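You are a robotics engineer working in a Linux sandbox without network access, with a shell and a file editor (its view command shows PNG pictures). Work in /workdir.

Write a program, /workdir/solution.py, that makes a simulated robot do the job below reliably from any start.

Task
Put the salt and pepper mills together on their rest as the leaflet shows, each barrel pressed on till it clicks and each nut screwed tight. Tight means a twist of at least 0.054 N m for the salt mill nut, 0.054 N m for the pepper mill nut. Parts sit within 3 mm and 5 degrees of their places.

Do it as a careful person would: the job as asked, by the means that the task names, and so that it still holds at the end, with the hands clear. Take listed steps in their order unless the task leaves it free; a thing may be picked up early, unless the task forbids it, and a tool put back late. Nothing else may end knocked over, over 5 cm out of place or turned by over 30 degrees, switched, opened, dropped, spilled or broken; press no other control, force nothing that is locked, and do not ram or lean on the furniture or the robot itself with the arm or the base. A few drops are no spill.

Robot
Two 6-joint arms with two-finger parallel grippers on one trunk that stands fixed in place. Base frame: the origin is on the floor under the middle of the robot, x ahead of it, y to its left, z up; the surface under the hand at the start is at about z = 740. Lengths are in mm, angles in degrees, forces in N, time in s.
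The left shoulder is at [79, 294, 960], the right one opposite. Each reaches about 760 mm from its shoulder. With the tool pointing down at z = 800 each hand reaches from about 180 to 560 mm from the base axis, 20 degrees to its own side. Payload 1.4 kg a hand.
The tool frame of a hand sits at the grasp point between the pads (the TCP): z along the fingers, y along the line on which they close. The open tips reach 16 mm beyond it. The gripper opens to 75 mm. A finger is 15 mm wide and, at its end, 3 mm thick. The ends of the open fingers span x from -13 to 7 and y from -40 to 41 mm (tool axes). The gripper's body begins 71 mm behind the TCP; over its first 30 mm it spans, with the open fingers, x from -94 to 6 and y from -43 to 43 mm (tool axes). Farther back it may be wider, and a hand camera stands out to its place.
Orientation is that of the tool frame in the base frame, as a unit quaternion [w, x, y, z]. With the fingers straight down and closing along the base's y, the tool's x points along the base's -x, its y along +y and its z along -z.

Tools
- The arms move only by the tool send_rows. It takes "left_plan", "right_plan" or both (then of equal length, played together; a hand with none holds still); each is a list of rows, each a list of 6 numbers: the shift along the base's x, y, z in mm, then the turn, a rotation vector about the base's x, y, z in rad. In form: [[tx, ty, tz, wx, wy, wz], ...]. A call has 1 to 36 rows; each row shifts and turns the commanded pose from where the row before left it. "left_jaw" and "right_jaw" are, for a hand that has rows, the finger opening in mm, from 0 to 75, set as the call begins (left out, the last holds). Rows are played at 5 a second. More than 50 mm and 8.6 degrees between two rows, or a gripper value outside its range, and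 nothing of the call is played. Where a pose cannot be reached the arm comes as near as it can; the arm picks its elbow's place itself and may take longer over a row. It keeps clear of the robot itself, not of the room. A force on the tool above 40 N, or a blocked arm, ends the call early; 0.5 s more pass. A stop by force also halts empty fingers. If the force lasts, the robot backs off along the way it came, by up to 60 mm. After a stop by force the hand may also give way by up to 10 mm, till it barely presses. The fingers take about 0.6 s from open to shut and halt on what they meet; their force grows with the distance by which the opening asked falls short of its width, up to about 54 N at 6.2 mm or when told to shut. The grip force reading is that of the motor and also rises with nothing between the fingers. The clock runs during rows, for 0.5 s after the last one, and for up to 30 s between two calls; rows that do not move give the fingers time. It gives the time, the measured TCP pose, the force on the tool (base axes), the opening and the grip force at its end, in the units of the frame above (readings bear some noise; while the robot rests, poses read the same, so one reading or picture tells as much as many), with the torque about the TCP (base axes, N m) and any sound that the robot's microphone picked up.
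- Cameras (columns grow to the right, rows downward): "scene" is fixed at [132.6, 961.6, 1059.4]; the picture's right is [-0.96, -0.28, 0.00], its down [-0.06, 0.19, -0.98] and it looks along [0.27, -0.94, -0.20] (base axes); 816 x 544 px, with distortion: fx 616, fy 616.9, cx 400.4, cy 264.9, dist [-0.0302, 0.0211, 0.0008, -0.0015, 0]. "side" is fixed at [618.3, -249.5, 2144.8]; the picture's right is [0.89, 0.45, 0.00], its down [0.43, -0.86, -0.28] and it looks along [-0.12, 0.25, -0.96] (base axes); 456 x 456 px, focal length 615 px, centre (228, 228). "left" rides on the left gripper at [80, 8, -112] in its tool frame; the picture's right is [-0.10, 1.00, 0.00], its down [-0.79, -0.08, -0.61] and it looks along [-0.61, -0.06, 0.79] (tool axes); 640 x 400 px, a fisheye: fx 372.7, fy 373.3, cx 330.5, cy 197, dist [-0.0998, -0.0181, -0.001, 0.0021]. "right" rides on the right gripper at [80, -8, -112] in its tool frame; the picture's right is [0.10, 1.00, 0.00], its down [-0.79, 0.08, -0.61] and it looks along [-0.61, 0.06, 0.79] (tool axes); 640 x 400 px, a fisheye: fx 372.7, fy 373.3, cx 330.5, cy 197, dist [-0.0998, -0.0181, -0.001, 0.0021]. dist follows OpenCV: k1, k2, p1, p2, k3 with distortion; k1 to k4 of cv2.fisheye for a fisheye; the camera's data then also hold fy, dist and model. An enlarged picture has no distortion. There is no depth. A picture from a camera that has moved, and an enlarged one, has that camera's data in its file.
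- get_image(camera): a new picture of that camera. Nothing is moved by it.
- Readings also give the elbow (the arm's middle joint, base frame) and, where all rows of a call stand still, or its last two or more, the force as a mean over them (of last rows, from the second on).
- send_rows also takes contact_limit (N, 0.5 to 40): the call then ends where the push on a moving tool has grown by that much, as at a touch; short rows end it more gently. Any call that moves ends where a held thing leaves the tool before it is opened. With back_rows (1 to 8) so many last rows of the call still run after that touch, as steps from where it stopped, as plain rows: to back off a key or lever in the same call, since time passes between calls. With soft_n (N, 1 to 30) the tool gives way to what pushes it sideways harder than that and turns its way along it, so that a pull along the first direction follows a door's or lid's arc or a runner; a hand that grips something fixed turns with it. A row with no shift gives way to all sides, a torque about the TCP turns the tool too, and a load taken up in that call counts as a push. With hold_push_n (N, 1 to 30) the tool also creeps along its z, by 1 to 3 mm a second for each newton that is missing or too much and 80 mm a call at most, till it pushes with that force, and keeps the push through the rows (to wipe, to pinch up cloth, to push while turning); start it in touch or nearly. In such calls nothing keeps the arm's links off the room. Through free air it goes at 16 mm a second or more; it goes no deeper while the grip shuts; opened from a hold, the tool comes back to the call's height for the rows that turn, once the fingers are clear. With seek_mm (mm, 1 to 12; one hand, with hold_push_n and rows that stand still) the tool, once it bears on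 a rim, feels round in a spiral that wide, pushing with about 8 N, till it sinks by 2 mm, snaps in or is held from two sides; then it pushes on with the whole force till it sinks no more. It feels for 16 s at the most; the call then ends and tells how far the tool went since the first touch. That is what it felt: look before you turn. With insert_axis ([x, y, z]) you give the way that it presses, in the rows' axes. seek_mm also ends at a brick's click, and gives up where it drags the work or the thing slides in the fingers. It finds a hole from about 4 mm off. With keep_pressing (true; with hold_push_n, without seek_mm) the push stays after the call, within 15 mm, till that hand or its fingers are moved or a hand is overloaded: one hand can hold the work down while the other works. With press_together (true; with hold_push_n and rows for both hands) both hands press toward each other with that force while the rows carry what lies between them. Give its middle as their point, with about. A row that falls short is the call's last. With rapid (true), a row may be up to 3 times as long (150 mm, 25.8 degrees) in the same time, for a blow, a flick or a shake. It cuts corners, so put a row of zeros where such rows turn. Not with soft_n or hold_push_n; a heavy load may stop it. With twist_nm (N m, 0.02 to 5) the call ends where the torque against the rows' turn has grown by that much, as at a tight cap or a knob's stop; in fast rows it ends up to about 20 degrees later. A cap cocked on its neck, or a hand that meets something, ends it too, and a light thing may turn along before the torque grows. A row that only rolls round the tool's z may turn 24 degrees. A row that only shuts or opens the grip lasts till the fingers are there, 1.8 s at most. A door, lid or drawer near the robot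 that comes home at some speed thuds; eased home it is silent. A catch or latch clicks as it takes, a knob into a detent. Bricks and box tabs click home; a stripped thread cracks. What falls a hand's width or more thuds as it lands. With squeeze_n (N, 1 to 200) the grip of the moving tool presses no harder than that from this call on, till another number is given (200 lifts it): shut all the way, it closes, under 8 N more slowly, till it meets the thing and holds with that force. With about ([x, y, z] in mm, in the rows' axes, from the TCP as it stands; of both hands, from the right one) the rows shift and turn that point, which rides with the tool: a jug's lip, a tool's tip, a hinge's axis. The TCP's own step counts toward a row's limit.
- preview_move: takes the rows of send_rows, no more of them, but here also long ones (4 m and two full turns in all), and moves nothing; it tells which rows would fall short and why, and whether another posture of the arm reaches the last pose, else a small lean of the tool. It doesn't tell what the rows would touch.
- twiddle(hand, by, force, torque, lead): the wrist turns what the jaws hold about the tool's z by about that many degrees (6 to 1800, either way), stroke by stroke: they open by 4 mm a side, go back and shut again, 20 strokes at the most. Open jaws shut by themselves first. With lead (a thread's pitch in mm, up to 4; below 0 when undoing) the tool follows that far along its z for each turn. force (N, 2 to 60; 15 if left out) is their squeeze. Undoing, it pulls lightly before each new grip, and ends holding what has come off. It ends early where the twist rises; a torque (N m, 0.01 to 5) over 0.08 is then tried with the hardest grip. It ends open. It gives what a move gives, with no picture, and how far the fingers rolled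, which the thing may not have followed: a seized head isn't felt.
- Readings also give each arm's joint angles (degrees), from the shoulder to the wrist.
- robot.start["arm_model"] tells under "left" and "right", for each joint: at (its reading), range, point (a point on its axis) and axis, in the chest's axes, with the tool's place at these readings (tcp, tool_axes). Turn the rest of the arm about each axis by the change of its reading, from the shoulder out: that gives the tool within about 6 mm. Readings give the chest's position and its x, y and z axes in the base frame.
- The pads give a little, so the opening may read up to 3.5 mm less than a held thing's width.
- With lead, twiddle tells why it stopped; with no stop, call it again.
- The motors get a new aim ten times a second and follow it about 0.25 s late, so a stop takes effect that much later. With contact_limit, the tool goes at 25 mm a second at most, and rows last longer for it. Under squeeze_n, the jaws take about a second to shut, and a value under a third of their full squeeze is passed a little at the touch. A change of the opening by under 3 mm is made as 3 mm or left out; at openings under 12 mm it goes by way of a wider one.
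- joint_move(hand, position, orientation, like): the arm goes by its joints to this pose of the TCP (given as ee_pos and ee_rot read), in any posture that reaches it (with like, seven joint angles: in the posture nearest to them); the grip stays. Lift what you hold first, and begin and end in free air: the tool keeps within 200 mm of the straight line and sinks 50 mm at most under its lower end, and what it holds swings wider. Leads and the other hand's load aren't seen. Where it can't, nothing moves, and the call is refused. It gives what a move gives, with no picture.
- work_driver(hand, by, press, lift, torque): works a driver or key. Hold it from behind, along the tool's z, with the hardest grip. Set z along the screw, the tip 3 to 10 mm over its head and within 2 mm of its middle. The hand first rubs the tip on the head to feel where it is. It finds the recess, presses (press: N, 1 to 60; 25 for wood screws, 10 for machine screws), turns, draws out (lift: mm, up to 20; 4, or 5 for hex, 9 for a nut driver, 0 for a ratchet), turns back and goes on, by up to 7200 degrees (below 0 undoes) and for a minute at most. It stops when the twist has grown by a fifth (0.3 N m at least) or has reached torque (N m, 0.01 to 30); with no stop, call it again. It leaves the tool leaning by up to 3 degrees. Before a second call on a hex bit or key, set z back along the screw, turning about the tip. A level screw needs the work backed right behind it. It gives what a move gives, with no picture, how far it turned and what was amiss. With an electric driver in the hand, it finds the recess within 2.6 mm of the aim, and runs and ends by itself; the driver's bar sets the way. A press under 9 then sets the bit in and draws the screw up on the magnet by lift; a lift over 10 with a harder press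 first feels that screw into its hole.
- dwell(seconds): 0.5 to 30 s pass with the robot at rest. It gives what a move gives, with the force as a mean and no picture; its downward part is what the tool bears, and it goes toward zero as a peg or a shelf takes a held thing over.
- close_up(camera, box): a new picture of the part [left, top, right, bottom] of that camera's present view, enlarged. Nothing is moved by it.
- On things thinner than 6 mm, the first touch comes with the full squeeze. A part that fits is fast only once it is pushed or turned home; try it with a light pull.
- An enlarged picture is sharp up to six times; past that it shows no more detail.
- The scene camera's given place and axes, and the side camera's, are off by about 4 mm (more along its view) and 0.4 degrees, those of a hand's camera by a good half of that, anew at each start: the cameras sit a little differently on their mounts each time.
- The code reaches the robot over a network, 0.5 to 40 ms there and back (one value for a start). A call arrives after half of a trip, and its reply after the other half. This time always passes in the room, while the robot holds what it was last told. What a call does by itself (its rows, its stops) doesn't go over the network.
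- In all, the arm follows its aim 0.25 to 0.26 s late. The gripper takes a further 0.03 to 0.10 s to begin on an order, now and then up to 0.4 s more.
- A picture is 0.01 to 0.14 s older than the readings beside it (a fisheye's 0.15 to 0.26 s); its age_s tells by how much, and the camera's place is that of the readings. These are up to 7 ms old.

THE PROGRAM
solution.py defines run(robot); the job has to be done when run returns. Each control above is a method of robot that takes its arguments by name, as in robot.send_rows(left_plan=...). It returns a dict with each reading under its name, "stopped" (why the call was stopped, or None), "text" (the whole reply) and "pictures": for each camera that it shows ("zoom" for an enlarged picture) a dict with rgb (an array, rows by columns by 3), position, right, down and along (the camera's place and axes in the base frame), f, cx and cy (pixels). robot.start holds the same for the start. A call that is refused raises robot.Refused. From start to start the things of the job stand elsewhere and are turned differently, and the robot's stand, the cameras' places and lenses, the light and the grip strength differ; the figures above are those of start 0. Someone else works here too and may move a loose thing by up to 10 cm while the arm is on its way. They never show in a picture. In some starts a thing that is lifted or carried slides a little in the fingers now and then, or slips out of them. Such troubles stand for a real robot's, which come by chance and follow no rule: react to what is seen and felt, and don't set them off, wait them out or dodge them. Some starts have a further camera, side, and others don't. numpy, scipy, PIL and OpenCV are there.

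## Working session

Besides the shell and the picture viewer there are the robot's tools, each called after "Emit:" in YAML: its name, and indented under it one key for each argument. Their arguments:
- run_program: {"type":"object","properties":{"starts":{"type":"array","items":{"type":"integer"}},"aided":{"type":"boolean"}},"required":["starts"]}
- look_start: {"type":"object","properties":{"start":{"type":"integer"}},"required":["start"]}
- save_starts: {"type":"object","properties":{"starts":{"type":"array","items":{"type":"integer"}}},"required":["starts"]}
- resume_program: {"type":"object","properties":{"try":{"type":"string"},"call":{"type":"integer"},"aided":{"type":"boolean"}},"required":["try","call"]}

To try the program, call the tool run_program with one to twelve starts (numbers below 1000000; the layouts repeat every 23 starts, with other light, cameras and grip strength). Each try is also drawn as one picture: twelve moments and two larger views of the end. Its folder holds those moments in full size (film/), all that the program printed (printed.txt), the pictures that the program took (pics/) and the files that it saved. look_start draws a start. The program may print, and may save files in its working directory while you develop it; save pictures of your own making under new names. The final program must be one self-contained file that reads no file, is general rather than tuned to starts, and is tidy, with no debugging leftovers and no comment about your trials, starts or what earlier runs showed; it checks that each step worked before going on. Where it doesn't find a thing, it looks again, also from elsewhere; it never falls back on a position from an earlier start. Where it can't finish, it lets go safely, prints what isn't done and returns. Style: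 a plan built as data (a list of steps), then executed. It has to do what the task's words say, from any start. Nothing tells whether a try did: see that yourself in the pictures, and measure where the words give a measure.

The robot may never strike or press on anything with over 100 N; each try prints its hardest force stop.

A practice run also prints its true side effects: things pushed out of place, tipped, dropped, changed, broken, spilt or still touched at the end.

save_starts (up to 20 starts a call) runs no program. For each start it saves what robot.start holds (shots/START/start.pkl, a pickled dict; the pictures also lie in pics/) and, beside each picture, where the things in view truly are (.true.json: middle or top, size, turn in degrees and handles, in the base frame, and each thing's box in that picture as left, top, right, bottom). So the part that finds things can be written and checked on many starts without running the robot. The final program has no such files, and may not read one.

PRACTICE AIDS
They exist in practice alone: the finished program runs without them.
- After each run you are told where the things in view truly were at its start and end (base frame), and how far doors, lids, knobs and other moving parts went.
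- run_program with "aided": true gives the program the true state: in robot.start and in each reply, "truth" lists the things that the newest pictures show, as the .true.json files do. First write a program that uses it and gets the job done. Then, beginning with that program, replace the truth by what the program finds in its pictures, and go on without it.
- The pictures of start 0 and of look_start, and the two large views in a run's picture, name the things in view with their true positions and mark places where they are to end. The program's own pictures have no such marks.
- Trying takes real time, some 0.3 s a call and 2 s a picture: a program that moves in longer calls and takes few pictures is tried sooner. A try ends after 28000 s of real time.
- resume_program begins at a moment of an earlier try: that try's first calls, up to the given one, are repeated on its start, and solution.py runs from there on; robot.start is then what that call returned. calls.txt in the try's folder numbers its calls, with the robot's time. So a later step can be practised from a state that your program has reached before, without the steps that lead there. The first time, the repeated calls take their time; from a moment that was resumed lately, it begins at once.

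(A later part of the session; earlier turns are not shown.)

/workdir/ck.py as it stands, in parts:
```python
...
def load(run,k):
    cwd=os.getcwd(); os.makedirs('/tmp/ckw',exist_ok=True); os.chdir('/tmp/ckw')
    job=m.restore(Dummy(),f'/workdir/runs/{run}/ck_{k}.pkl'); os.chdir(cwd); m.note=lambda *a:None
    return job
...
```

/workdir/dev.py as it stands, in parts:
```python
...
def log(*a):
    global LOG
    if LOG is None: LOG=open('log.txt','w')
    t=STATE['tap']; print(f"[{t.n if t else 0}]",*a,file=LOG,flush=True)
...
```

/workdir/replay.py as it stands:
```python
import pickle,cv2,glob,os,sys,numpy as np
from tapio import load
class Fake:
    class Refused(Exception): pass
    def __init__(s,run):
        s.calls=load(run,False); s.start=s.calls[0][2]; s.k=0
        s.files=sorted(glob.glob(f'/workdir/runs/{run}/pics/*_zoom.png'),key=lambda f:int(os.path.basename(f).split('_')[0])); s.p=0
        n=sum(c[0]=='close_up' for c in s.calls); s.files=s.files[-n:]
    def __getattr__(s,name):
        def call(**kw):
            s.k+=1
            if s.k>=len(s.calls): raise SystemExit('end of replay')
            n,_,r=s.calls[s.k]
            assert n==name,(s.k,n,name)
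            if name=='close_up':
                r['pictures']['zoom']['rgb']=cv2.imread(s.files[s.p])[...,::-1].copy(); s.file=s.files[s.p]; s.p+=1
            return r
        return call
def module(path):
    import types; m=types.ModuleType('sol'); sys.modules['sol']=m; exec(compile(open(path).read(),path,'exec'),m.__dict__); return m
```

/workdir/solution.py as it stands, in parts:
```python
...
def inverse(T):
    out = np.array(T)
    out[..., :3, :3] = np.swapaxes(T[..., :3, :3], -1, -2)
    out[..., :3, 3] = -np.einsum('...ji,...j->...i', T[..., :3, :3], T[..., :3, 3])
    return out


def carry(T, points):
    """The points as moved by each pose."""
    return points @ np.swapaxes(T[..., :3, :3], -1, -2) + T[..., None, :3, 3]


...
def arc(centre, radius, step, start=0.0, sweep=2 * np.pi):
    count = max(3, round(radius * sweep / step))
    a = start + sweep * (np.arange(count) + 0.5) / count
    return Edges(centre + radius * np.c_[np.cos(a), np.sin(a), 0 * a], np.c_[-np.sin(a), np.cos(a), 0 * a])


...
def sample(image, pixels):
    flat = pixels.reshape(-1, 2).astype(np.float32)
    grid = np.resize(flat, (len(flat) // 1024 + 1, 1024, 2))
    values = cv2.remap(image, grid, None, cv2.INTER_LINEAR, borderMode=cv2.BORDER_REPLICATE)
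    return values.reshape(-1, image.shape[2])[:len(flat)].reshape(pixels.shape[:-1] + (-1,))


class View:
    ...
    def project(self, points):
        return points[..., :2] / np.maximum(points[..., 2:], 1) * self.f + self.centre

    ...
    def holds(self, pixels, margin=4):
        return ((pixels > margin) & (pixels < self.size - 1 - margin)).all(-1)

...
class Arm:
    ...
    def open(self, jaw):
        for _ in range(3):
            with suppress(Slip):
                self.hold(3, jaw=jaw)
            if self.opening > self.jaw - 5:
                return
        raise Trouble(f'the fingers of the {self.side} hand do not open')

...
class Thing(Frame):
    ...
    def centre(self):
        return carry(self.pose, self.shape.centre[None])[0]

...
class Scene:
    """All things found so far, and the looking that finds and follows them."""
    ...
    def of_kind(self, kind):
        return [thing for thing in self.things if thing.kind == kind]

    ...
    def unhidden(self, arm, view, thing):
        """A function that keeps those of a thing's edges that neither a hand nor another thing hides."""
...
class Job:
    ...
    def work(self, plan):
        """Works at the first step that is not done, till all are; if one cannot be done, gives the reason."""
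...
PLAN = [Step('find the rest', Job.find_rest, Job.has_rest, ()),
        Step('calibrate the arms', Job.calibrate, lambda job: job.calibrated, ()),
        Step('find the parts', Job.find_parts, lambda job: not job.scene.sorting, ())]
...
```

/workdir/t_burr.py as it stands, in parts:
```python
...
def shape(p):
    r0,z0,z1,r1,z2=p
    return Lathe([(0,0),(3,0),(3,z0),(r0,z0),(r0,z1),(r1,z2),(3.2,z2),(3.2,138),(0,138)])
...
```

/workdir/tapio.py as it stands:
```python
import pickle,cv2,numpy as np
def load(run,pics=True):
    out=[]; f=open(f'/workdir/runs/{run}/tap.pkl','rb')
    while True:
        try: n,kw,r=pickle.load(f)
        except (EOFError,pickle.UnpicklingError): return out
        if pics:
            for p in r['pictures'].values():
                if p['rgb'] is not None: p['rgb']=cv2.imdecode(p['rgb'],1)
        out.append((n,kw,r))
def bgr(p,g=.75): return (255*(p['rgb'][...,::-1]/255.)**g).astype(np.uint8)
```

```bash
cd /workdir; cat m/e_arm.py; sed -n 1,120p m/c_vision.py; grep -n "def wall" -A22 m/b_shapes.py
```

```text
from d_belief import *


# ---------------------------------------------------------------- one arm: its moves and its pictures

GRIP_POINT = np.array([-1.0, 0, 8])
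WIDE_BOX = [180, 0, 480, 300]


def parking(side):
    return shift(250, -370 * SIDES[side], 990) @ tool_turn(0, 0)


def joint_path(side, corners):
    """How far along a path through these joint angles each of them lies, and a function that gives the angles at any distance."""
    dense = np.concatenate([np.linspace(a, b, 12, endpoint=False) for a, b in itertools.pairwise(corners)] + [corners[-1:]])
    T = forward(side, dense)
    moves = np.linalg.norm(np.diff(T[:, :3, 3], axis=0), axis=1)
    turns = Rotation.from_matrix(T[1:, :3, :3] @ np.swapaxes(T[:-1, :3, :3], 1, 2)).magnitude()
    along = np.r_[0, np.cumsum(np.maximum(moves, 330 * np.maximum(turns, np.abs(np.diff(dense, axis=0)).max(1))) + 1e-6)]
    return along[::12], lambda marks: np.transpose([np.interp(marks, along, joint) for joint in dense.T])


def crowded_ends(length, count):
    """Distances from 0 to the length that lie closest together at both ends."""
    return length * (1 - np.cos(np.linspace(0, np.pi, count))) / 2


def paced(side, corners, pace):
    """Rows of joint angles along a path through the corners. They keep to the pace at each corner, and change it gently."""
    along, angles_at = joint_path(side, corners)
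    marks = crowded_ends(along[-1], 150)
    limits = np.r_[0, np.interp(marks[1:-1], along, np.broadcast_to(pace, len(along))), 0]
    speeds = np.sqrt((limits ** 2 + 0.65 * np.max(pace) * np.abs(marks[:, None] - marks)).min(1))
    times = np.r_[0, np.cumsum(2 * np.diff(marks) / (speeds[1:] + speeds[:-1]))]
    return angles_at(np.interp(np.linspace(0, times[-1], max(3, int(times[-1]) + 2))[1:], times, marks))


class Arm:
    """An arm is sent to its aim (joint angles) plus a trim, which makes up for its sag and friction.

    Its stations are the poses that it will take, which the other arm has to keep clear of.
    """

    def __init__(self, robot, belief, side):
        self.robot, self.side, self.reply, self.other = robot, side, robot.start, None
        self.hand = Hand(belief, side, joint_readings(side, robot.start))
        self.aim, self.trim, self.sent = self.hand.q, np.zeros(6), forward(side, self.hand.q)
        self.lens = robot.start['pictures'][side]
        self.eye = carry(inverse(self.sent), self.lens['position'][None])
        mount = pose(self.eye[0], camera_mount(side)[:3, :3])
        self.camera = Frame(belief, self.hand, mount, spread(2.3, 2.3, 2.3, 0.3, 0.3, 0.3))
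        self.held, self.jaw, self.clicked = None, 75.0, False
        self.stations, self.parked = [parking(side)], False

    @property
    def opening(self):
        return self.reply[f'{self.side}_opening']

    @property
    def wrench(self):
        force = self.reply.get(f'{self.side}_mean force', self.reply[f'{self.side}_force'])
        return np.r_[force, 1000 * np.array(self.reply[f'{self.side}_moment'])]

    @contextmanager
    def stationed(self, poses):
        self.stations = poses
        try:
            yield
        finally:
            self.stations = [parking(self.side)]

    def read(self, reply):
        """Takes in the readings of an arm that was at rest, or was stopped."""
        self.reply, q = reply, joint_readings(self.side, reply)
        if np.abs(q - self.hand.q).max() > 0.04 * DEG:
            self.hand.follow([q])

    def play(self, path, jaw=None, **options):
        """Plays joint angles, one row each, and takes in the readings."""
        if jaw is not None:
            self.jaw = options[f'{self.side}_jaw'] = float(np.clip(jaw, 0, 75))
        for part in np.array_split(np.array(path), (len(path) + 35) // 36):
            poses = [self.sent, *forward(self.side, part + self.trim)]
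            rows = [step_between(a, b).round(6).tolist() for a, b in itertools.pairwise(poses)]
            self.reply = self.robot.send_rows(**{f'{self.side}_plan': rows}, **options)
            self.aim, self.sent, self.parked = part[-1], poses[-1], False
            self.clicked |= bool(re.search('heard.*(click|snap)', self.reply['text']))
            self.other.read(self.reply)
            if self.reply['stopped'] or 'out of reach' in self.reply['text']:
                self.fell_short()
            else:
                self.hand.follow(part - part[-1] + joint_readings(self.side, self.reply))

    def fell_short(self):
        """After a move that ended early, the pose that is read becomes the commanded one. Only a small shortfall is no trouble."""
        side, reply = self.side, self.reply
        self.read(reply)
        short = step_between(self.sent, forward(side, self.hand.q))
        self.aim, self.trim, self.sent = self.hand.q, np.zeros(6), forward(side, self.hand.q)
        if reply['stopped']:
            raise (Slip if 'left the tool' in reply['stopped'] else Trouble)(f"the {side} arm was stopped: {reply['stopped']}")
        position, orientation, like = (np.array(reply[f'{side}_{name}']).tolist() for name in ('ee_pos', 'ee_rot', 'joint angles'))
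        with suppress(self.robot.Refused):
            self.read(self.robot.joint_move(hand=side, position=position, orientation=orientation, like=like))
        if np.linalg.norm(short[:3]) > 8 or np.linalg.norm(short[3:]) > 4 * DEG:
            raise Trouble(f'a pose was out of the reach of the {side} arm')

    def hold(self, rows, **options):
        self.play([self.aim] * rows, **options)

    def open(self, jaw):
        for _ in range(3):
            with suppress(Slip):
                self.hold(3, jaw=jaw)
            if self.opening > self.jaw - 5:
                return
        raise Trouble(f'the fingers of the {self.side} hand do not open')

    def relax(self, still=0, **options):
        """Takes the push off the hand where it is."""
        self.move([self.hand.q], 20, still, **options)

    def shut(self, squeeze):
        self.relax(4, jaw=0, squeeze_n=squeeze)
        for _ in range(3):
            if self.reply[f'{self.side}_grip_force'] < 3:
                self.hold(2)

    def has(self, part):
        """Whether the fingers are as far apart as they are round this part."""
        return max(PARTS[part.kind].width - 8, 2.5) < self.opening < 2 * max(part.shape.bands)[0] + 2

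    def rebase(self, part=0.8, wanted=None):
        """Trims by a part of the lag behind the aim, or behind the wanted angles; the next move makes up for it."""
        trim = np.clip(self.trim + part * ((self.aim if wanted is None else wanted) - self.hand.q), -4 * DEG, 4 * DEG)
        self.trim, self.aim = trim, self.aim + self.trim - trim

    def drop_trim(self):
        self.aim, self.trim = self.aim + self.trim, np.zeros(6)

    def reaches(self, T):
        return self.hand.readings_for(T)[1] > 2 * DEG

    def joints(self, T, push=0.0, point=GRIP_POINT):
        """The joint angles to ask for so that the hand has the pose while it pushes straight down at the point."""
        q, room = self.hand.readings_for(T)
        if room < 0:
            raise Trouble(f'a pose is beyond the reach of the {self.side} arm')
        return q - push * rises(self.side, q, point) / STIFFNESS if push else q

    def move(self, corners, pace=32, still=2, **options):
        """Goes through the corners. Pictures are a little late, so the last rows stand still."""
        self.play([*paced(self.side, np.array([self.aim, *corners]), pace), *[corners[-1]] * still], **options)

    def glide(self, T, pace=12, **options):
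        """Moves the hand along a straight line."""
        start = self.hand.pose
        count = int(np.linalg.norm(T[:3, 3] - start[:3, 3]) / 15) + 1
        self.move([self.joints(between(start, T, (k + 1) / count)) for k in range(count)], pace, 1, **options)

    def miss(self, T, point=GRIP_POINT):
        """How far a point of the hand is from where the pose would put it."""
        return (carry(self.hand.pose, point[None]) - carry(T, point[None]))[0]

    def settle(self, T, point=GRIP_POINT, tolerance=1.1):
        """Works the hand onto a pose in free air, against the friction of its joints. It gives up where it rests on something."""
        for _ in range(5):
            if np.linalg.norm(self.miss(T, point)) < tolerance or self.wrench[2] > 4:
                return
            self.rebase()
            self.play([self.joints(T)])

    def picture(self, points=None):
        """An enlarged picture that holds the points, or a wide one. An outstretched arm is slow to come to rest."""
        if self.hand.q[2] < 36 * DEG:
            self.hold(2)
        box = WIDE_BOX
        if points is not None:
            seen = carry(inverse(self.camera.pose), points)
            flat = np.clip(seen[:, :2] / np.maximum(seen[:, 2:], 10), (-0.9, -0.6), (0.9, 0.4))
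            half = max(0.55 * np.ptp(flat, axis=0).max(), 50 / max(seen[:, 2].mean(), 100), 0.15)
            middle = (flat.min(0) + flat.max(0)) / 2
            middle[1] = max(middle[1], half - 0.62)
            lens = self.lens
            K = np.array([[lens['f'], 0, lens['cx']], [0, lens['fy'], lens['cy']], [0, 0, 1]])
            corners = cv2.fisheye.distortPoints((middle + half * grid([-1, 1], [-1, 1]))[None], K, lens['dist'])[0]
            box = [corners[:2, 0].mean(), corners[::2, 1].mean(), corners[2:, 0].mean(), corners[1::2, 1].mean()]
            box = np.clip(np.round(box), 0, [640, 400] * 2).astype(int).tolist()
        for _ in range(2):
            picture = self.robot.close_up(camera=self.side, box=box)['pictures']['zoom']
            if np.linalg.norm(carry(forward(self.side, self.hand.q), self.eye) - picture['position']) < 2:
                break
            self.hold(2)
        return View(picture)
from b_shapes import *


# ---------------------------------------------------------------- pictures and model fitting

FINGER_HULLS = [Hull([(x, y, z) for x, z, thick in outline for y in (0, thick)]) for outline in (
    ((5.5, 15, 2.8), (-6.5, 14, 2.8), (6.5, -14, 7), (-27, -14, 5)),
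    ((6.5, -14, 7), (-27, -14, 5), (6, -55, 24), (6, -71, 24), (-70, -58, 20), (-70, -71, 24)),
    ((-62, -51, 22), (-62, -71, 24), (-94, -57, 24), (-94, -71, 24)))]
PALM_HULL = Hull(box_corners((-94, -45, -101), (6, 45, -70)))
Fit = namedtuple('Fit', 'pose support points backing surprise information pull')


def hand_hides(eye, points, opening, grow):
    """Which points the hand hides from the eye, all in tool axes."""
    hidden = PALM_HULL.hides(eye, points, grow)
    for mirror, hull in itertools.product(([1, 1, 1], [1, -1, 1]), FINGER_HULLS):
        hidden |= hull.hides(eye * mirror - [0, opening / 2, 0], points * mirror - [0, opening / 2, 0], grow)
    return hidden


def thinned(edges, count):
    return pick_edges(edges, np.linspace(0, len(edges.points) - 1, count).astype(int))


def sample(image, pixels):
    flat = pixels.reshape(-1, 2).astype(np.float32)
    grid = np.resize(flat, (len(flat) // 1024 + 1, 1024, 2))
    values = cv2.remap(image, grid, None, cv2.INTER_LINEAR, borderMode=cv2.BORDER_REPLICATE)
    return values.reshape(-1, image.shape[2])[:len(flat)].reshape(pixels.shape[:-1] + (-1,))


class View:
    """An enlarged picture, with its edges as a field of doubled angles at several scales."""

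    def __init__(self, picture):
        self.rgb = picture['rgb']
        self.f, self.centre = picture['f'], np.array([picture['cx'], picture['cy']]) - 0.5
        self.size = np.array(self.rgb.shape[1::-1])
        self.image = cv2.GaussianBlur((self.rgb.astype(np.float32) / 255 + 0.01) ** 0.7, (0, 0), 0.8)
        gx, gy = (cv2.Sobel(self.image, -1, *order, scale=1 / 8) for order in ((1, 0), (0, 1)))
        doubled = np.dstack([(gx * gx - gy * gy).sum(2), 2 * (gx * gy).sum(2)])
        power = np.hypot(doubled[..., 0], doubled[..., 1])
        self.floor = max(0.009, 3.5 * np.sqrt(np.percentile(power[::4, ::4], 35)))
        self.contrast = np.sqrt(power)
        crest = cv2.Canny((gx * 8000).astype(np.int16), (gy * 8000).astype(np.int16), 16, 16, L2gradient=True) > 0
        self.fields = {'crest': doubled * (crest / (power + self.floor ** 2))[..., None].astype(np.float32)}

    def field(self, level):
        if level not in self.fields:
            pooled = cv2.resize(self.fields['crest'], None, fx=0.5 ** level, fy=0.5 ** level, interpolation=cv2.INTER_AREA)
            pooled = cv2.GaussianBlur(pooled, (0, 0), 0.9) * np.float32(2.4 * 2 ** level)
            self.fields[level] = pooled / np.maximum(np.hypot(pooled[..., :1], pooled[..., 1:]), 1)
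        return self.fields[level]

    def project(self, points):
        return points[..., :2] / np.maximum(points[..., 2:], 1) * self.f + self.centre

    def rays(self, pixels):
        return np.concatenate([(pixels - self.centre) / self.f, np.ones(pixels.shape[:-1] + (1,))], -1)

    def holds(self, pixels, margin=4):
        return ((pixels > margin) & (pixels < self.size - 1 - margin)).all(-1)

    def agreement(self, edges, level):
        """How well the picture bears out each edge sample (camera axes), from 0 to 1, and its pixel."""
        P, T = edges
        pixels = self.project(P)
        tx, ty = T[..., 0] * P[..., 2] - P[..., 0] * T[..., 2], T[..., 1] * P[..., 2] - P[..., 1] * T[..., 2]
        seen = sample(self.field(level), (pixels + 0.5) * 0.5 ** level - 0.5)
        along = np.maximum((seen[..., 0] * (ty * ty - tx * tx) - seen[..., 1] * 2 * tx * ty) / (tx * tx + ty * ty + 1e-9), 0)
        return along ** 2 / (np.hypot(seen[..., 0], seen[..., 1]) + 1e-3), pixels

    def relief(self, edges):
        """How much a short piece round each edge sample stands out, from 0 to 1, and its stroke in the picture."""
        piece = self.project(edges.points[..., None, :] + edges.tangents[..., None, :] * np.linspace(-0.9, 0.9, 4)[:, None])
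        stroke = piece[..., -1, :] - piece[..., 0, :]
        a, b = (sample(self.image, piece + unit(stroke)[..., None, ::-1] * [side, -side]).mean(-2) for side in (1.3, -1.3))
        contrast = np.linalg.norm(a - b, axis=-1) / (np.linalg.norm(a + b, axis=-1) / 2 + 0.3)
        return contrast / (contrast + 0.08), stroke

    def match(self, edges, reach):
        """The nearest edge across each sample: its weight, its offset in pixels, and the sample's plane."""
        P, T = edges
        pixels, plane = self.project(P), unit(np.cross(T, P))
        normal = unit(plane[:, :2])
        tangent = normal[:, ::-1] * [1, -1]
        offsets = np.arange(-int(reach) - 3, int(reach) + 4)
        strip = sample(self.image, pixels[:, None, None] + offsets[:, None, None] * normal[:, None, None]
                       + np.array([-1.5, 0, 1.5])[:, None] * tangent[:, None, None])
        across = ((strip[:, 2:] - strip[:, :-2]).mean(2) ** 2).sum(-1) / 4
        along = ((strip[:, 1:-1, 2] - strip[:, 1:-1, 0]) ** 2).sum(-1) / 9
        quality = across / (across + self.floor ** 2 + 6 * along)
        slope = np.sqrt(across)
        peak = (slope[:, 1:-1] >= slope[:, :-2]) & (slope[:, 1:-1] > slope[:, 2:])
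        merit = peak * quality[:, 1:-1] * slope[:, 1:-1] ** 0.3 * np.exp(-0.5 * (offsets[2:-2] / (0.6 * reach)) ** 2)
        i, j = np.arange(len(P)), merit.argmax(1)
        a, b, c = slope[i, j], slope[i, j + 1], slope[i, j + 2]
        offset = offsets[j + 2] + np.clip(0.5 * (a - c) / np.minimum(a - 2 * b + c, -1e-9), -0.5, 0.5)
        return (merit[i, j] > 0) * quality[i, j + 1] * self.holds(pixels), offset, plane


def normal_motion(view, T, edges, plane):
    """Pixels that each edge sample (in the thing's axes) moves across itself for a twist of the thing."""
    pixels_a_mm = view.f / carry(T, edges.points)[:, 2] / np.linalg.norm(plane[:, :2], axis=1)
    own = plane @ T[:3, :3]
    return np.c_[own, np.cross(edges.points, own)] * pixels_a_mm[:, None]


def twisted(T, twists):
    out = shift(*twists[:, :3].T)
    out[:, :3, :3] = Rotation.from_rotvec(twists[:, 3:]).as_matrix()
    return T @ out


def best_apart(places, scores, gap, count):
    """Indices of the best scores whose places keep at least the gap between them."""
    chosen, free = [], np.ones(len(scores), bool)
    while free.any() and len(chosen) < count:
        chosen.append(np.where(free, scores, -np.inf).argmax())
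174:    def wall(self, eye):
175-        """Samples on the outer wall of the lowest band where it is turned to the eye, and how squarely it faces it."""
176-        at = self.section[self.side_of] + self.sides[self.side_of] * self.part_of[:, None]
177-        normal, (_, bottom, top) = self.normals[self.side_of], self.bands[0]
178-        chosen = (normal[:, 0] > 0.9) & (np.abs(at[:, 1] - (bottom + top) / 2) < 0.36 * (top - bottom))
179-        facing = unit([np.hypot(*eye[:2]), eye[2]] - at[chosen].mean(0)) @ normal[chosen].mean(0)
180-        arcs = [arc((0, 0, z), radius, radius / 5, np.arctan2(eye[1], eye[0]) - 0.9, 1.8) for radius, z in at[chosen]]
181-        return join_edges(arcs), max(facing, 0)
182-
183-    def key_edges(self, eye, angle):
184-        turns = spin(2, angle + np.arange(0, 2 * np.pi - 0.01, self.key_period))
185-        return join_edges([moved_edges(T, self.key(self, eye @ T[:3, :3])) for T in turns])
186-
187-    def distance(self, points):
188-        out, best = np.hypot(points[..., 0], points[..., 1]), np.inf
189-        for radius, bottom, top in self.bands:
190-            a, b = out - radius, np.maximum(bottom - points[..., 2], points[..., 2] - top)
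191-            best = np.minimum(best, np.hypot(np.maximum(a, 0), np.maximum(b, 0)) + np.minimum(np.maximum(a, b), 0))
192-        return best
193-
194-
195-class Shaft(Lathe):
196-    """The shaft: turned at both ends, with a square bar between them."""
```

```bash
cd /workdir; cat > t_tone2.py <<'EOF'
import sys,os,numpy as np,traceback,pickle
from replay import *
os.makedirs('/tmp/rp%d'%os.getpid(),exist_ok=True); os.chdir('/tmp/rp%d'%os.getpid())
for run in sys.argv[1:]:
    m=module(f'/workdir/runs/{run}/solution.py')
    def note(tag,*a):
        if tag=='TROUBLE': print('trouble',a)
    m.note=note
    orig=m.Scene.read_tone
    def rt(self,arm,view,thing):
        n=len(thing.tones); orig(self,arm,view,thing)
        if len(thing.tones)==n: return
        T=m.inverse(arm.camera.pose)@thing.pose
        wall,facing=thing.shape.wall(m.inverse(T)[:3,3])
        shown=self.unhidden(arm,view,thing)(T,wall).points
        floor=m.carry(thing.parent.pose,thing.parent.shape.corners)[:,2].max() if thing.parent else m.TABLE
        radius=np.linalg.norm((m.carry(thing.pose,thing.shape.skin)-thing.centre)[:,:2],axis=1).max()
        around=m.carry(m.inverse(arm.camera.pose),m.arc((*thing.centre[:2],floor),radius+11,2.0).points)
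        around=around[view.holds(view.project(around))]
        px=view.project(m.carry(thing.pose,thing.shape.corners)@np.eye(3)) if 0 else view.project(m.carry(T,thing.shape.corners))
        lo,hi=np.clip(px.min(0)-20,0,639).astype(int),np.clip(px.max(0)+20,1,640).astype(int)
        thing.__dict__.setdefault('raw',[]).append(dict(wall=m.sample(view.image,view.project(m.carry(T,shown))),around=m.sample(view.image,view.project(around)),tone=thing.tones[-1],facing=facing,share=len(shown)/len(wall.points),scale=view.f/T[2,3],crop=cv2.resize(view.rgb[lo[1]:hi[1],lo[0]:hi[0]],(128,128),interpolation=cv2.INTER_AREA)))
    m.Scene.read_tone=rt
    job=m.Job(Fake(run))
    try: job.work(m.PLAN[:3])
    except (AssertionError,SystemExit) as e: print(run,'ended',e); continue
    out={}
    for kind in ('foot','shaft','ring','barrel','head','nut'):
        P=sorted(job.scene.of_kind(kind),key=lambda t:-t.tone)
        out[kind]=[getattr(p,'raw',[]) for p in P]
    pickle.dump(out,open(f'/workdir/tones/{run}.pkl','wb')); print(run,'ok',flush=True)
EOF
mkdir -p tones; R=$(ls runs | grep -E '^(026|027|030|031)_'); echo $R | wc -w; echo "$R" | OMP_NUM_THREADS=1 timeout 570 xargs -P2 -n3 python3 t_tone2.py 2>&1 | tail -50
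```

```text
46
026_start23 ok
026_start27 ok
026_start25 ok
026_start28 ok
026_start26 ok
026_start30 ok
026_start31 ok
026_start41 ok
026_start32 ok
026_start42 ok
026_start36 ok
026_start44 ok
027_start26 ok
027_start56 ok
027_start47 ok
027_start57 ok
027_start52 ok
027_start58 ok
027_start60 ok
027_start63 ok
027_start61 ok
027_start66 ok
027_start62 ok
027_start68 ok
030_start115 ok
```

```bash
cd /workdir; R=$(for r in $(ls runs | grep -E '^(030|031)_'); do [ -f tones/$r.pkl ] || echo $r; done); echo $R | wc -w; echo "$R" | OMP_NUM_THREADS=1 timeout 575 xargs -P2 -n3 python3 t_tone2.py 2>&1 | tail -50
```

```text
21
030_start120 ok
030_start122 ended (8, 'close_up', 'send_rows')
030_start123 ok
030_start117 ok
030_start124 ok
030_start118 ok
030_start119 ok
030_start128 ok
030_start134 ok
030_start133 ok
030_start137 ok
031_start144 ok
031_start139 ok
031_start148 ok
031_start150 ok
031_start149 ok
031_start152 ok
031_start154 ok
031_start153 ok
031_start155 ok
031_start158 ok
```

```bash
cd /workdir; cat > /tmp/t.py <<'EOF'
import pickle,glob,numpy as np,os
D={os.path.basename(f)[:-4]:pickle.load(open(f,'rb')) for f in sorted(glob.glob('tones/*.pkl'))}
W={'shaft':3,'ring':4}
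def sc(px,w): return np.log(px[...,1])+w*(px[...,0]-px[...,2])/(px[...,0]+px[...,2])
def med(r,k): return r['tone'][0]
def pct(p,w=None):
    def f(r,k):
        ww=W.get(k,-6) if w is None else w
        return np.percentile(sc(r['wall'],ww),p)-sc(np.median(r['around'],0),ww)
    return f
def mean(r,k):
    ww=W.get(k,-6); return sc(r['wall'],ww).mean()-sc(np.median(r['around'],0),ww)
def hue(p):
    def f(r,k):
        h=lambda px:(px[...,0]-px[...,2])/(px[...,0]+px[...,2])
        return -6*(np.percentile(h(r['wall']),p)-h(np.median(r['around'],0)))
    return f
for kind in ('foot','shaft','ring','barrel','head','nut'):
    print('==',kind)
    for name,f in (('median',med),('p10',pct(10)),('p25',pct(25)),('p50',pct(50)),('p75',pct(75)),('p90',pct(90)),('mean',mean),('hue80',hue(80)),('hue50',hue(50))):
        M=[];Wc=[];S=[];P=[]
        for run,d in D.items():
            if len(d[kind])<2 or not d[kind][0] or not d[kind][1]: continue
            v=[[f(r,kind) for r in side] for side in d[kind][:2]]
            w=[[r['tone'][1]+1e-6 for r in side] for side in d[kind][:2]]
            M.append(np.average(v[0],weights=w[0])-np.average(v[1],weights=w[1])); Wc.append(min(v[0])-max(v[1])); S+=v[0]; P+=v[1]
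        M=np.sort(M);Wc=np.sort(Wc)
        print(f'{name:7s} n{len(M)} margin low {M[:4].round(2)} med {np.median(M):.2f} | worst-pair {Wc[:4].round(2)} | salt {np.mean(S):.2f}±{np.std(S):.2f} min {min(S):.2f} pepper {np.mean(P):.2f}±{np.std(P):.2f} max {max(P):.2f}')
EOF
python3 - < /tmp/t.py
```

```text
== foot
median  n45 margin low [1.33 1.62 1.65 1.79] med 3.03 | worst-pair [0.58 0.58 0.68 0.79] | salt -0.04±0.37 min -1.11 pepper -3.11±0.58 max -1.44
p10     n45 margin low [1.15 1.36 1.47 1.81] med 2.88 | worst-pair [0.38 0.38 0.47 0.68] | salt -0.58±0.43 min -1.50 pepper -3.51±0.62 max -1.47
p25     n45 margin low [1.19 1.55 1.6  1.8 ] med 2.89 | worst-pair [0.39 0.42 0.68 0.7 ] | salt -0.36±0.41 min -1.22 pepper -3.28±0.57 max -1.40
p50     n45 margin low [1.2  1.38 1.63 1.64] med 2.81 | worst-pair [0.38 0.45 0.59 0.67] | salt -0.03±0.37 min -1.07 pepper -2.97±0.55 max -1.31
p75     n45 margin low [1.08 1.31 1.35 1.52] med 2.77 | worst-pair [0.32 0.34 0.38 0.58] | salt 0.20±0.34 min -0.92 pepper -2.59±0.54 max -1.13
p90     n45 margin low [0.72 0.74 1.03 1.18] med 2.27 | worst-pair [0.18 0.27 0.3  0.44] | salt 0.30±0.33 min -0.86 pepper -2.13±0.56 max -0.58
mean    n45 margin low [1.13 1.38 1.53 1.71] med 2.75 | worst-pair [0.35 0.38 0.54 0.58] | salt -0.09±0.35 min -1.08 pepper -2.91±0.53 max -1.27
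hue80   n45 margin low [0.12 0.7  0.96 1.07] med 1.59 | worst-pair [-0.21  0.2   0.45  0.47] | salt -0.50±0.18 min -0.95 pepper -2.13±0.47 max -0.62
hue50   n45 margin low [-0.07  0.59  0.68  0.83] med 1.41 | worst-pair [-0.43  0.14  0.32  0.35] | salt -0.36±0.13 min -0.83 pepper -1.78±0.50 max -0.35
== shaft
median  n43 margin low [0.62 0.7  0.72 0.74] med 0.91 | worst-pair [0.36 0.58 0.62 0.62] | salt -0.09±0.07 min -0.29 pepper -0.99±0.12 max -0.56
p10     n43 margin low [0.64 0.67 0.75 0.76] med 0.92 | worst-pair [0.36 0.59 0.63 0.69] | salt -0.22±0.08 min -0.48 pepper -1.14±0.12 max -0.84
p25     n43 margin low [0.67 0.71 0.72 0.75] med 0.90 | worst-pair [0.43 0.61 0.65 0.65] | salt -0.15±0.06 min -0.32 pepper -1.05±0.11 max -0.74
p50     n43 margin low [0.64 0.67 0.68 0.68] med 0.84 | worst-pair [0.36 0.55 0.56 0.62] | salt -0.09±0.06 min -0.30 pepper -0.94±0.11 max -0.57
p75     n43 margin low [0.5  0.52 0.52 0.59] med 0.75 | worst-pair [0.18 0.37 0.41 0.43] | salt -0.03±0.07 min -0.25 pepper -0.78±0.14 max -0.33
p90     n43 margin low [0.34 0.42 0.42 0.43] med 0.59 | worst-pair [0.06 0.26 0.28 0.3 ] | salt -0.00±0.07 min -0.22 pepper -0.63±0.16 max -0.19
mean    n43 margin low [0.59 0.61 0.65 0.65] med 0.80 | worst-pair [0.37 0.51 0.56 0.57] | salt -0.10±0.06 min -0.29 pepper -0.91±0.11 max -0.62
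hue80   n43 margin low [-0.04  0.03  0.03  0.04] med 0.26 | worst-pair [-0.66 -0.32 -0.32 -0.19] | salt 0.22±0.18 min -0.32 pepper -0.08±0.22 max 0.44
hue50   n43 margin low [-0.13 -0.06 -0.04 -0.02] med 0.17 | worst-pair [-0.79 -0.41 -0.4  -0.36] | salt 0.40±0.17 min -0.17 pepper 0.22±0.20 max 0.62
== ring
median  n45 margin low [0.53 0.68 1.05 1.1 ] med 1.73 | worst-pair [0.47 0.52 0.66 0.8 ] | salt 0.69±0.20 min 0.23 pepper -1.06±0.38 max -0.13
p10     n45 margin low [0.41 0.64 1.46 1.47] med 1.92 | worst-pair [0.39 0.55 0.62 0.85] | salt 0.48±0.21 min 0.05 pepper -1.49±0.41 max -0.27
p25     n45 margin low [0.49 0.75 1.38 1.47] med 1.87 | worst-pair [0.46 0.56 0.73 0.86] | salt 0.59±0.20 min 0.12 pepper -1.31±0.38 max -0.23
p50     n45 margin low [0.57 0.76 1.06 1.08] med 1.75 | worst-pair [0.53 0.55 0.75 0.8 ] | salt 0.71±0.20 min 0.22 pepper -1.05±0.37 max -0.13
p75     n45 margin low [0.78 0.84 0.89 0.97] med 1.51 | worst-pair [0.49 0.56 0.58 0.66] | salt 0.81±0.21 min 0.28 pepper -0.78±0.37 max 0.27
p90     n45 margin low [0.64 0.74 0.8  0.8 ] med 1.26 | worst-pair [0.33 0.46 0.49 0.49] | salt 0.86±0.20 min 0.35 pepper -0.56±0.37 max 0.52
mean    n45 margin low [0.61 0.82 1.12 1.2 ] med 1.64 | worst-pair [0.51 0.58 0.73 0.8 ] | salt 0.68±0.20 min 0.20 pepper -1.04±0.35 max -0.15
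hue80   n45 margin low [-0.99 -0.92 -0.9  -0.86] med -0.62 | worst-pair [-1.08 -1.05 -1.04 -1.01] | salt -0.61±0.19 min -1.03 pepper 0.00±0.18 max 0.29
hue50   n45 margin low [-0.92 -0.86 -0.85 -0.81] med -0.54 | worst-pair [-1.06 -1.05 -1.04 -0.97] | salt -0.43±0.16 min -0.74 pepper 0.14±0.15 max 0.48
== barrel
median  n45 margin low [0.1  1.16 1.38 1.39] med 2.31 | worst-pair [-0.06  0.63  0.74  1.02] | salt 0.47±0.29 min -0.45 pepper -2.01±0.81 max -0.02
p10     n45 margin low [2.13 2.24 2.27 2.39] med 2.91 | worst-pair [1.07 1.22 1.34 1.48] | salt 0.06±0.36 min -0.75 pepper -3.01±0.57 max -0.92
p25     n45 margin low [1.89 2.   2.1  2.13] med 2.75 | worst-pair [0.86 0.94 1.26 1.31] | salt 0.26±0.33 min -0.66 pepper -2.62±0.60 max -0.77
p50     n45 margin low [0.13 1.18 1.21 1.36] med 2.30 | worst-pair [-0.03  0.59  0.73  1.  ] | salt 0.46±0.28 min -0.44 pepper -1.95±0.78 max -0.05
p75     n45 margin low [0.23 0.26 0.26 0.3 ] med 1.61 | worst-pair [0.14 0.16 0.18 0.18] | salt 0.59±0.25 min -0.01 pepper -1.10±0.92 max 0.28
p90     n45 margin low [0.01 0.08 0.14 0.14] med 1.15 | worst-pair [-0.52 -0.03 -0.01  0.03] | salt 0.63±0.24 min 0.10 pepper -0.69±0.94 max 1.22
mean    n45 margin low [1.02 1.36 1.39 1.44] med 2.10 | worst-pair [0.7  0.95 0.97 1.01] | salt 0.41±0.25 min -0.33 pepper -1.89±0.68 max -0.55
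hue80   n45 margin low [0.72 1.2  1.22 1.25] med 1.70 | worst-pair [-0.01  0.14  0.3   0.78] | salt -0.44±0.20 min -0.87 pepper -2.15±0.43 max -0.55
hue50   n45 margin low [0.25 0.59 0.67 0.8 ] med 1.23 | worst-pair [-0.02  0.05  0.13  0.17] | salt -0.30±0.16 min -0.71 pepper -1.60±0.51 max -0.34
== head
median  n45 margin low [0.49 1.29 2.11 2.2 ] med 3.16 | worst-pair [-0.64  0.8   1.14  1.29] | salt -0.01±0.42 min -0.91 pepper -2.93±0.90 max 0.66
p10     n45 margin low [0.89 2.08 2.09 2.28] med 3.20 | worst-pair [-0.48  0.97  1.81  1.83] | salt -0.47±0.47 min -1.35 pepper -3.48±0.87 max 0.49
p25     n45 margin low [0.68 1.73 2.14 2.17] med 3.14 | worst-pair [-0.55  0.95  1.66  1.73] | salt -0.25±0.45 min -1.06 pepper -3.18±0.86 max 0.56
p50     n45 margin low [0.49 1.28 2.05 2.2 ] med 2.91 | worst-pair [-0.64  0.81  0.84  1.28] | salt -0.00±0.42 min -0.92 pepper -2.73±0.82 max 0.67
p75     n45 margin low [0.34 1.25 1.76 2.13] med 2.52 | worst-pair [-0.64  0.61  0.78  0.89] | salt 0.21±0.37 min -0.78 pepper -2.18±0.74 max 0.68
p90     n45 margin low [0.2  1.31 1.48 1.49] med 2.17 | worst-pair [-0.63  0.21  0.56  0.56] | salt 0.34±0.32 min -0.69 pepper -1.70±0.67 max 0.69
mean    n45 margin low [0.52 1.54 1.9  2.06] med 2.78 | worst-pair [-0.58  0.81  1.25  1.37] | salt -0.04±0.39 min -0.92 pepper -2.64±0.77 max 0.62
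hue80   n45 margin low [0.59 1.43 1.44 1.51] med 1.92 | worst-pair [0.19 0.8  1.13 1.15] | salt -0.54±0.21 min -0.87 pepper -2.30±0.55 max -0.19
hue50   n45 margin low [0.54 0.7  0.92 1.  ] med 1.57 | worst-pair [0.15 0.33 0.39 0.39] | salt -0.41±0.19 min -0.81 pepper -1.86±0.50 max -0.14
== nut
median  n45 margin low [1.72 1.81 1.98 2.35] med 3.17 | worst-pair [1.42 1.43 1.54 1.6 ] | salt -0.15±0.17 min -0.90 pepper -3.32±0.51 max -1.68
p10     n45 margin low [1.94 2.07 2.24 2.32] med 3.44 | worst-pair [0.86 1.37 1.6  1.78] | salt -0.48±0.30 min -1.45 pepper -3.90±0.49 max -2.28
p25     n45 margin low [1.79 1.84 1.9  2.37] med 3.28 | worst-pair [0.72 1.53 1.57 1.7 ] | salt -0.31±0.24 min -1.24 pepper -3.59±0.49 max -1.86
p50     n45 margin low [1.69 1.78 1.82 2.34] med 3.10 | worst-pair [1.38 1.42 1.48 1.61] | salt -0.16±0.16 min -0.73 pepper -3.22±0.50 max -1.54
p75     n45 margin low [1.56 1.63 1.68 2.11] med 2.73 | worst-pair [0.97 1.11 1.36 1.39] | salt -0.06±0.11 min -0.55 pepper -2.77±0.52 max -1.06
p90     n45 margin low [1.31 1.33 1.4  1.68] med 2.23 | worst-pair [0.67 0.74 0.85 1.13] | salt 0.01±0.12 min -0.29 pepper -2.16±0.59 max -0.80
mean    n45 margin low [1.71 1.72 1.77 2.27] med 2.93 | worst-pair [1.18 1.47 1.51 1.54] | salt -0.20±0.18 min -0.77 pepper -3.10±0.47 max -1.70
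hue80   n45 margin low [1.41 1.62 1.73 2.06] med 3.10 | worst-pair [1.34 1.41 1.41 1.59] | salt -0.04±0.08 min -0.44 pepper -3.04±0.39 max -1.44
hue50   n45 margin low [1.22 1.45 1.53 1.79] med 2.76 | worst-pair [1.15 1.22 1.33 1.35] | salt 0.04±0.05 min -0.09 pepper -2.64±0.41 max -1.18
```

```bash
cd /workdir; cat > /tmp/t.py <<'EOF'
import pickle,glob,numpy as np,os,cv2
D={os.path.basename(f)[:-4]:pickle.load(open(f,'rb')) for f in sorted(glob.glob('tones/*.pkl'))}
W={'shaft':3,'ring':4}
def sc(px,w): return np.log(px[...,1])+w*(px[...,0]-px[...,2])/(px[...,0]+px[...,2])
def f(r,k):
    ww=W.get(k,-6); return np.percentile(sc(r['wall'],ww),20)-sc(np.median(r['around'],0),ww)
rows=[]
for kind,n in (('ring',3),('head',1),('foot',2),('shaft',2)):
    L=[]
    for run,d in D.items():
        if len(d[kind])<2 or not d[kind][0] or not d[kind][1]: print('no tones',run,kind); continue
        v=[[f(r,kind) for r in side] for side in d[kind][:2]]
        w=[[r['tone'][1]+1e-6 for r in side] for side in d[kind][:2]]
        L.append((np.average(v[0],weights=w[0])-np.average(v[1],weights=w[1]),run))
    for mg,run in sorted(L)[:n]:
        print(kind,run,round(mg,2)); row=np.zeros((128,128*8,3),np.uint8)
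        for s,side in enumerate(D[run][kind][:2]):
            for j,r in enumerate(side[:4]):
                im=r['crop'][...,::-1].copy(); cv2.putText(im,f"{f(r,kind):.2f} w{r['tone'][1]:.2f}",(2,12),0,.42,(0,255,255),1); row[:,128*(4*s+j):128*(4*s+j+1)]=im
        rows.append(row)
cv2.imwrite('pics/m.png',np.vstack(rows))
import collections
for kind in ('foot','shaft','ring','barrel','head','nut'):
    print(kind,collections.Counter(len(s) for d in D.values() for s in d[kind]), np.percentile([sum(r['tone'][1] for r in s) for d in D.values() for s in d[kind]],[0,5,10,25,50]).round(2))
EOF
python3 - < /tmp/t.py
```

```text
ring 027_start61 0.46
ring 031_start153 0.72
ring 031_start152 1.39
head 030_start117 0.74
foot 026_start36 1.18
foot 030_start123 1.51
no tones 026_start36 shaft
no tones 031_start148 shaft
shaft 026_start28 0.65
shaft 031_start139 0.68
foot Counter({2: 36, 3: 18, 1: 17, 4: 12, 5: 5, 9: 1, 8: 1}) [0.04 0.07 0.16 0.54 1.04]
shaft Counter({3: 47, 4: 19, 2: 17, 0: 3, 1: 2, 12: 1, 14: 1}) [0.   1.16 2.44 3.32 4.92]
ring Counter({2: 27, 3: 20, 4: 15, 5: 12, 1: 12, 7: 2, 8: 2}) [0.01 0.24 0.36 0.72 1.46]
barrel Counter({3: 41, 2: 18, 4: 14, 1: 9, 7: 3, 5: 2, 6: 1, 15: 1, 8: 1}) [2.5  3.42 3.51 3.77 4.94]
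head Counter({2: 32, 3: 28, 4: 14, 5: 7, 1: 6, 11: 1, 8: 1, 9: 1}) [0.11 0.71 0.86 1.23 1.63]
nut Counter({2: 33, 3: 21, 4: 15, 1: 9, 5: 6, 6: 3, 8: 1, 11: 1, 10: 1}) [0.18 0.41 0.62 0.96 1.64]
```

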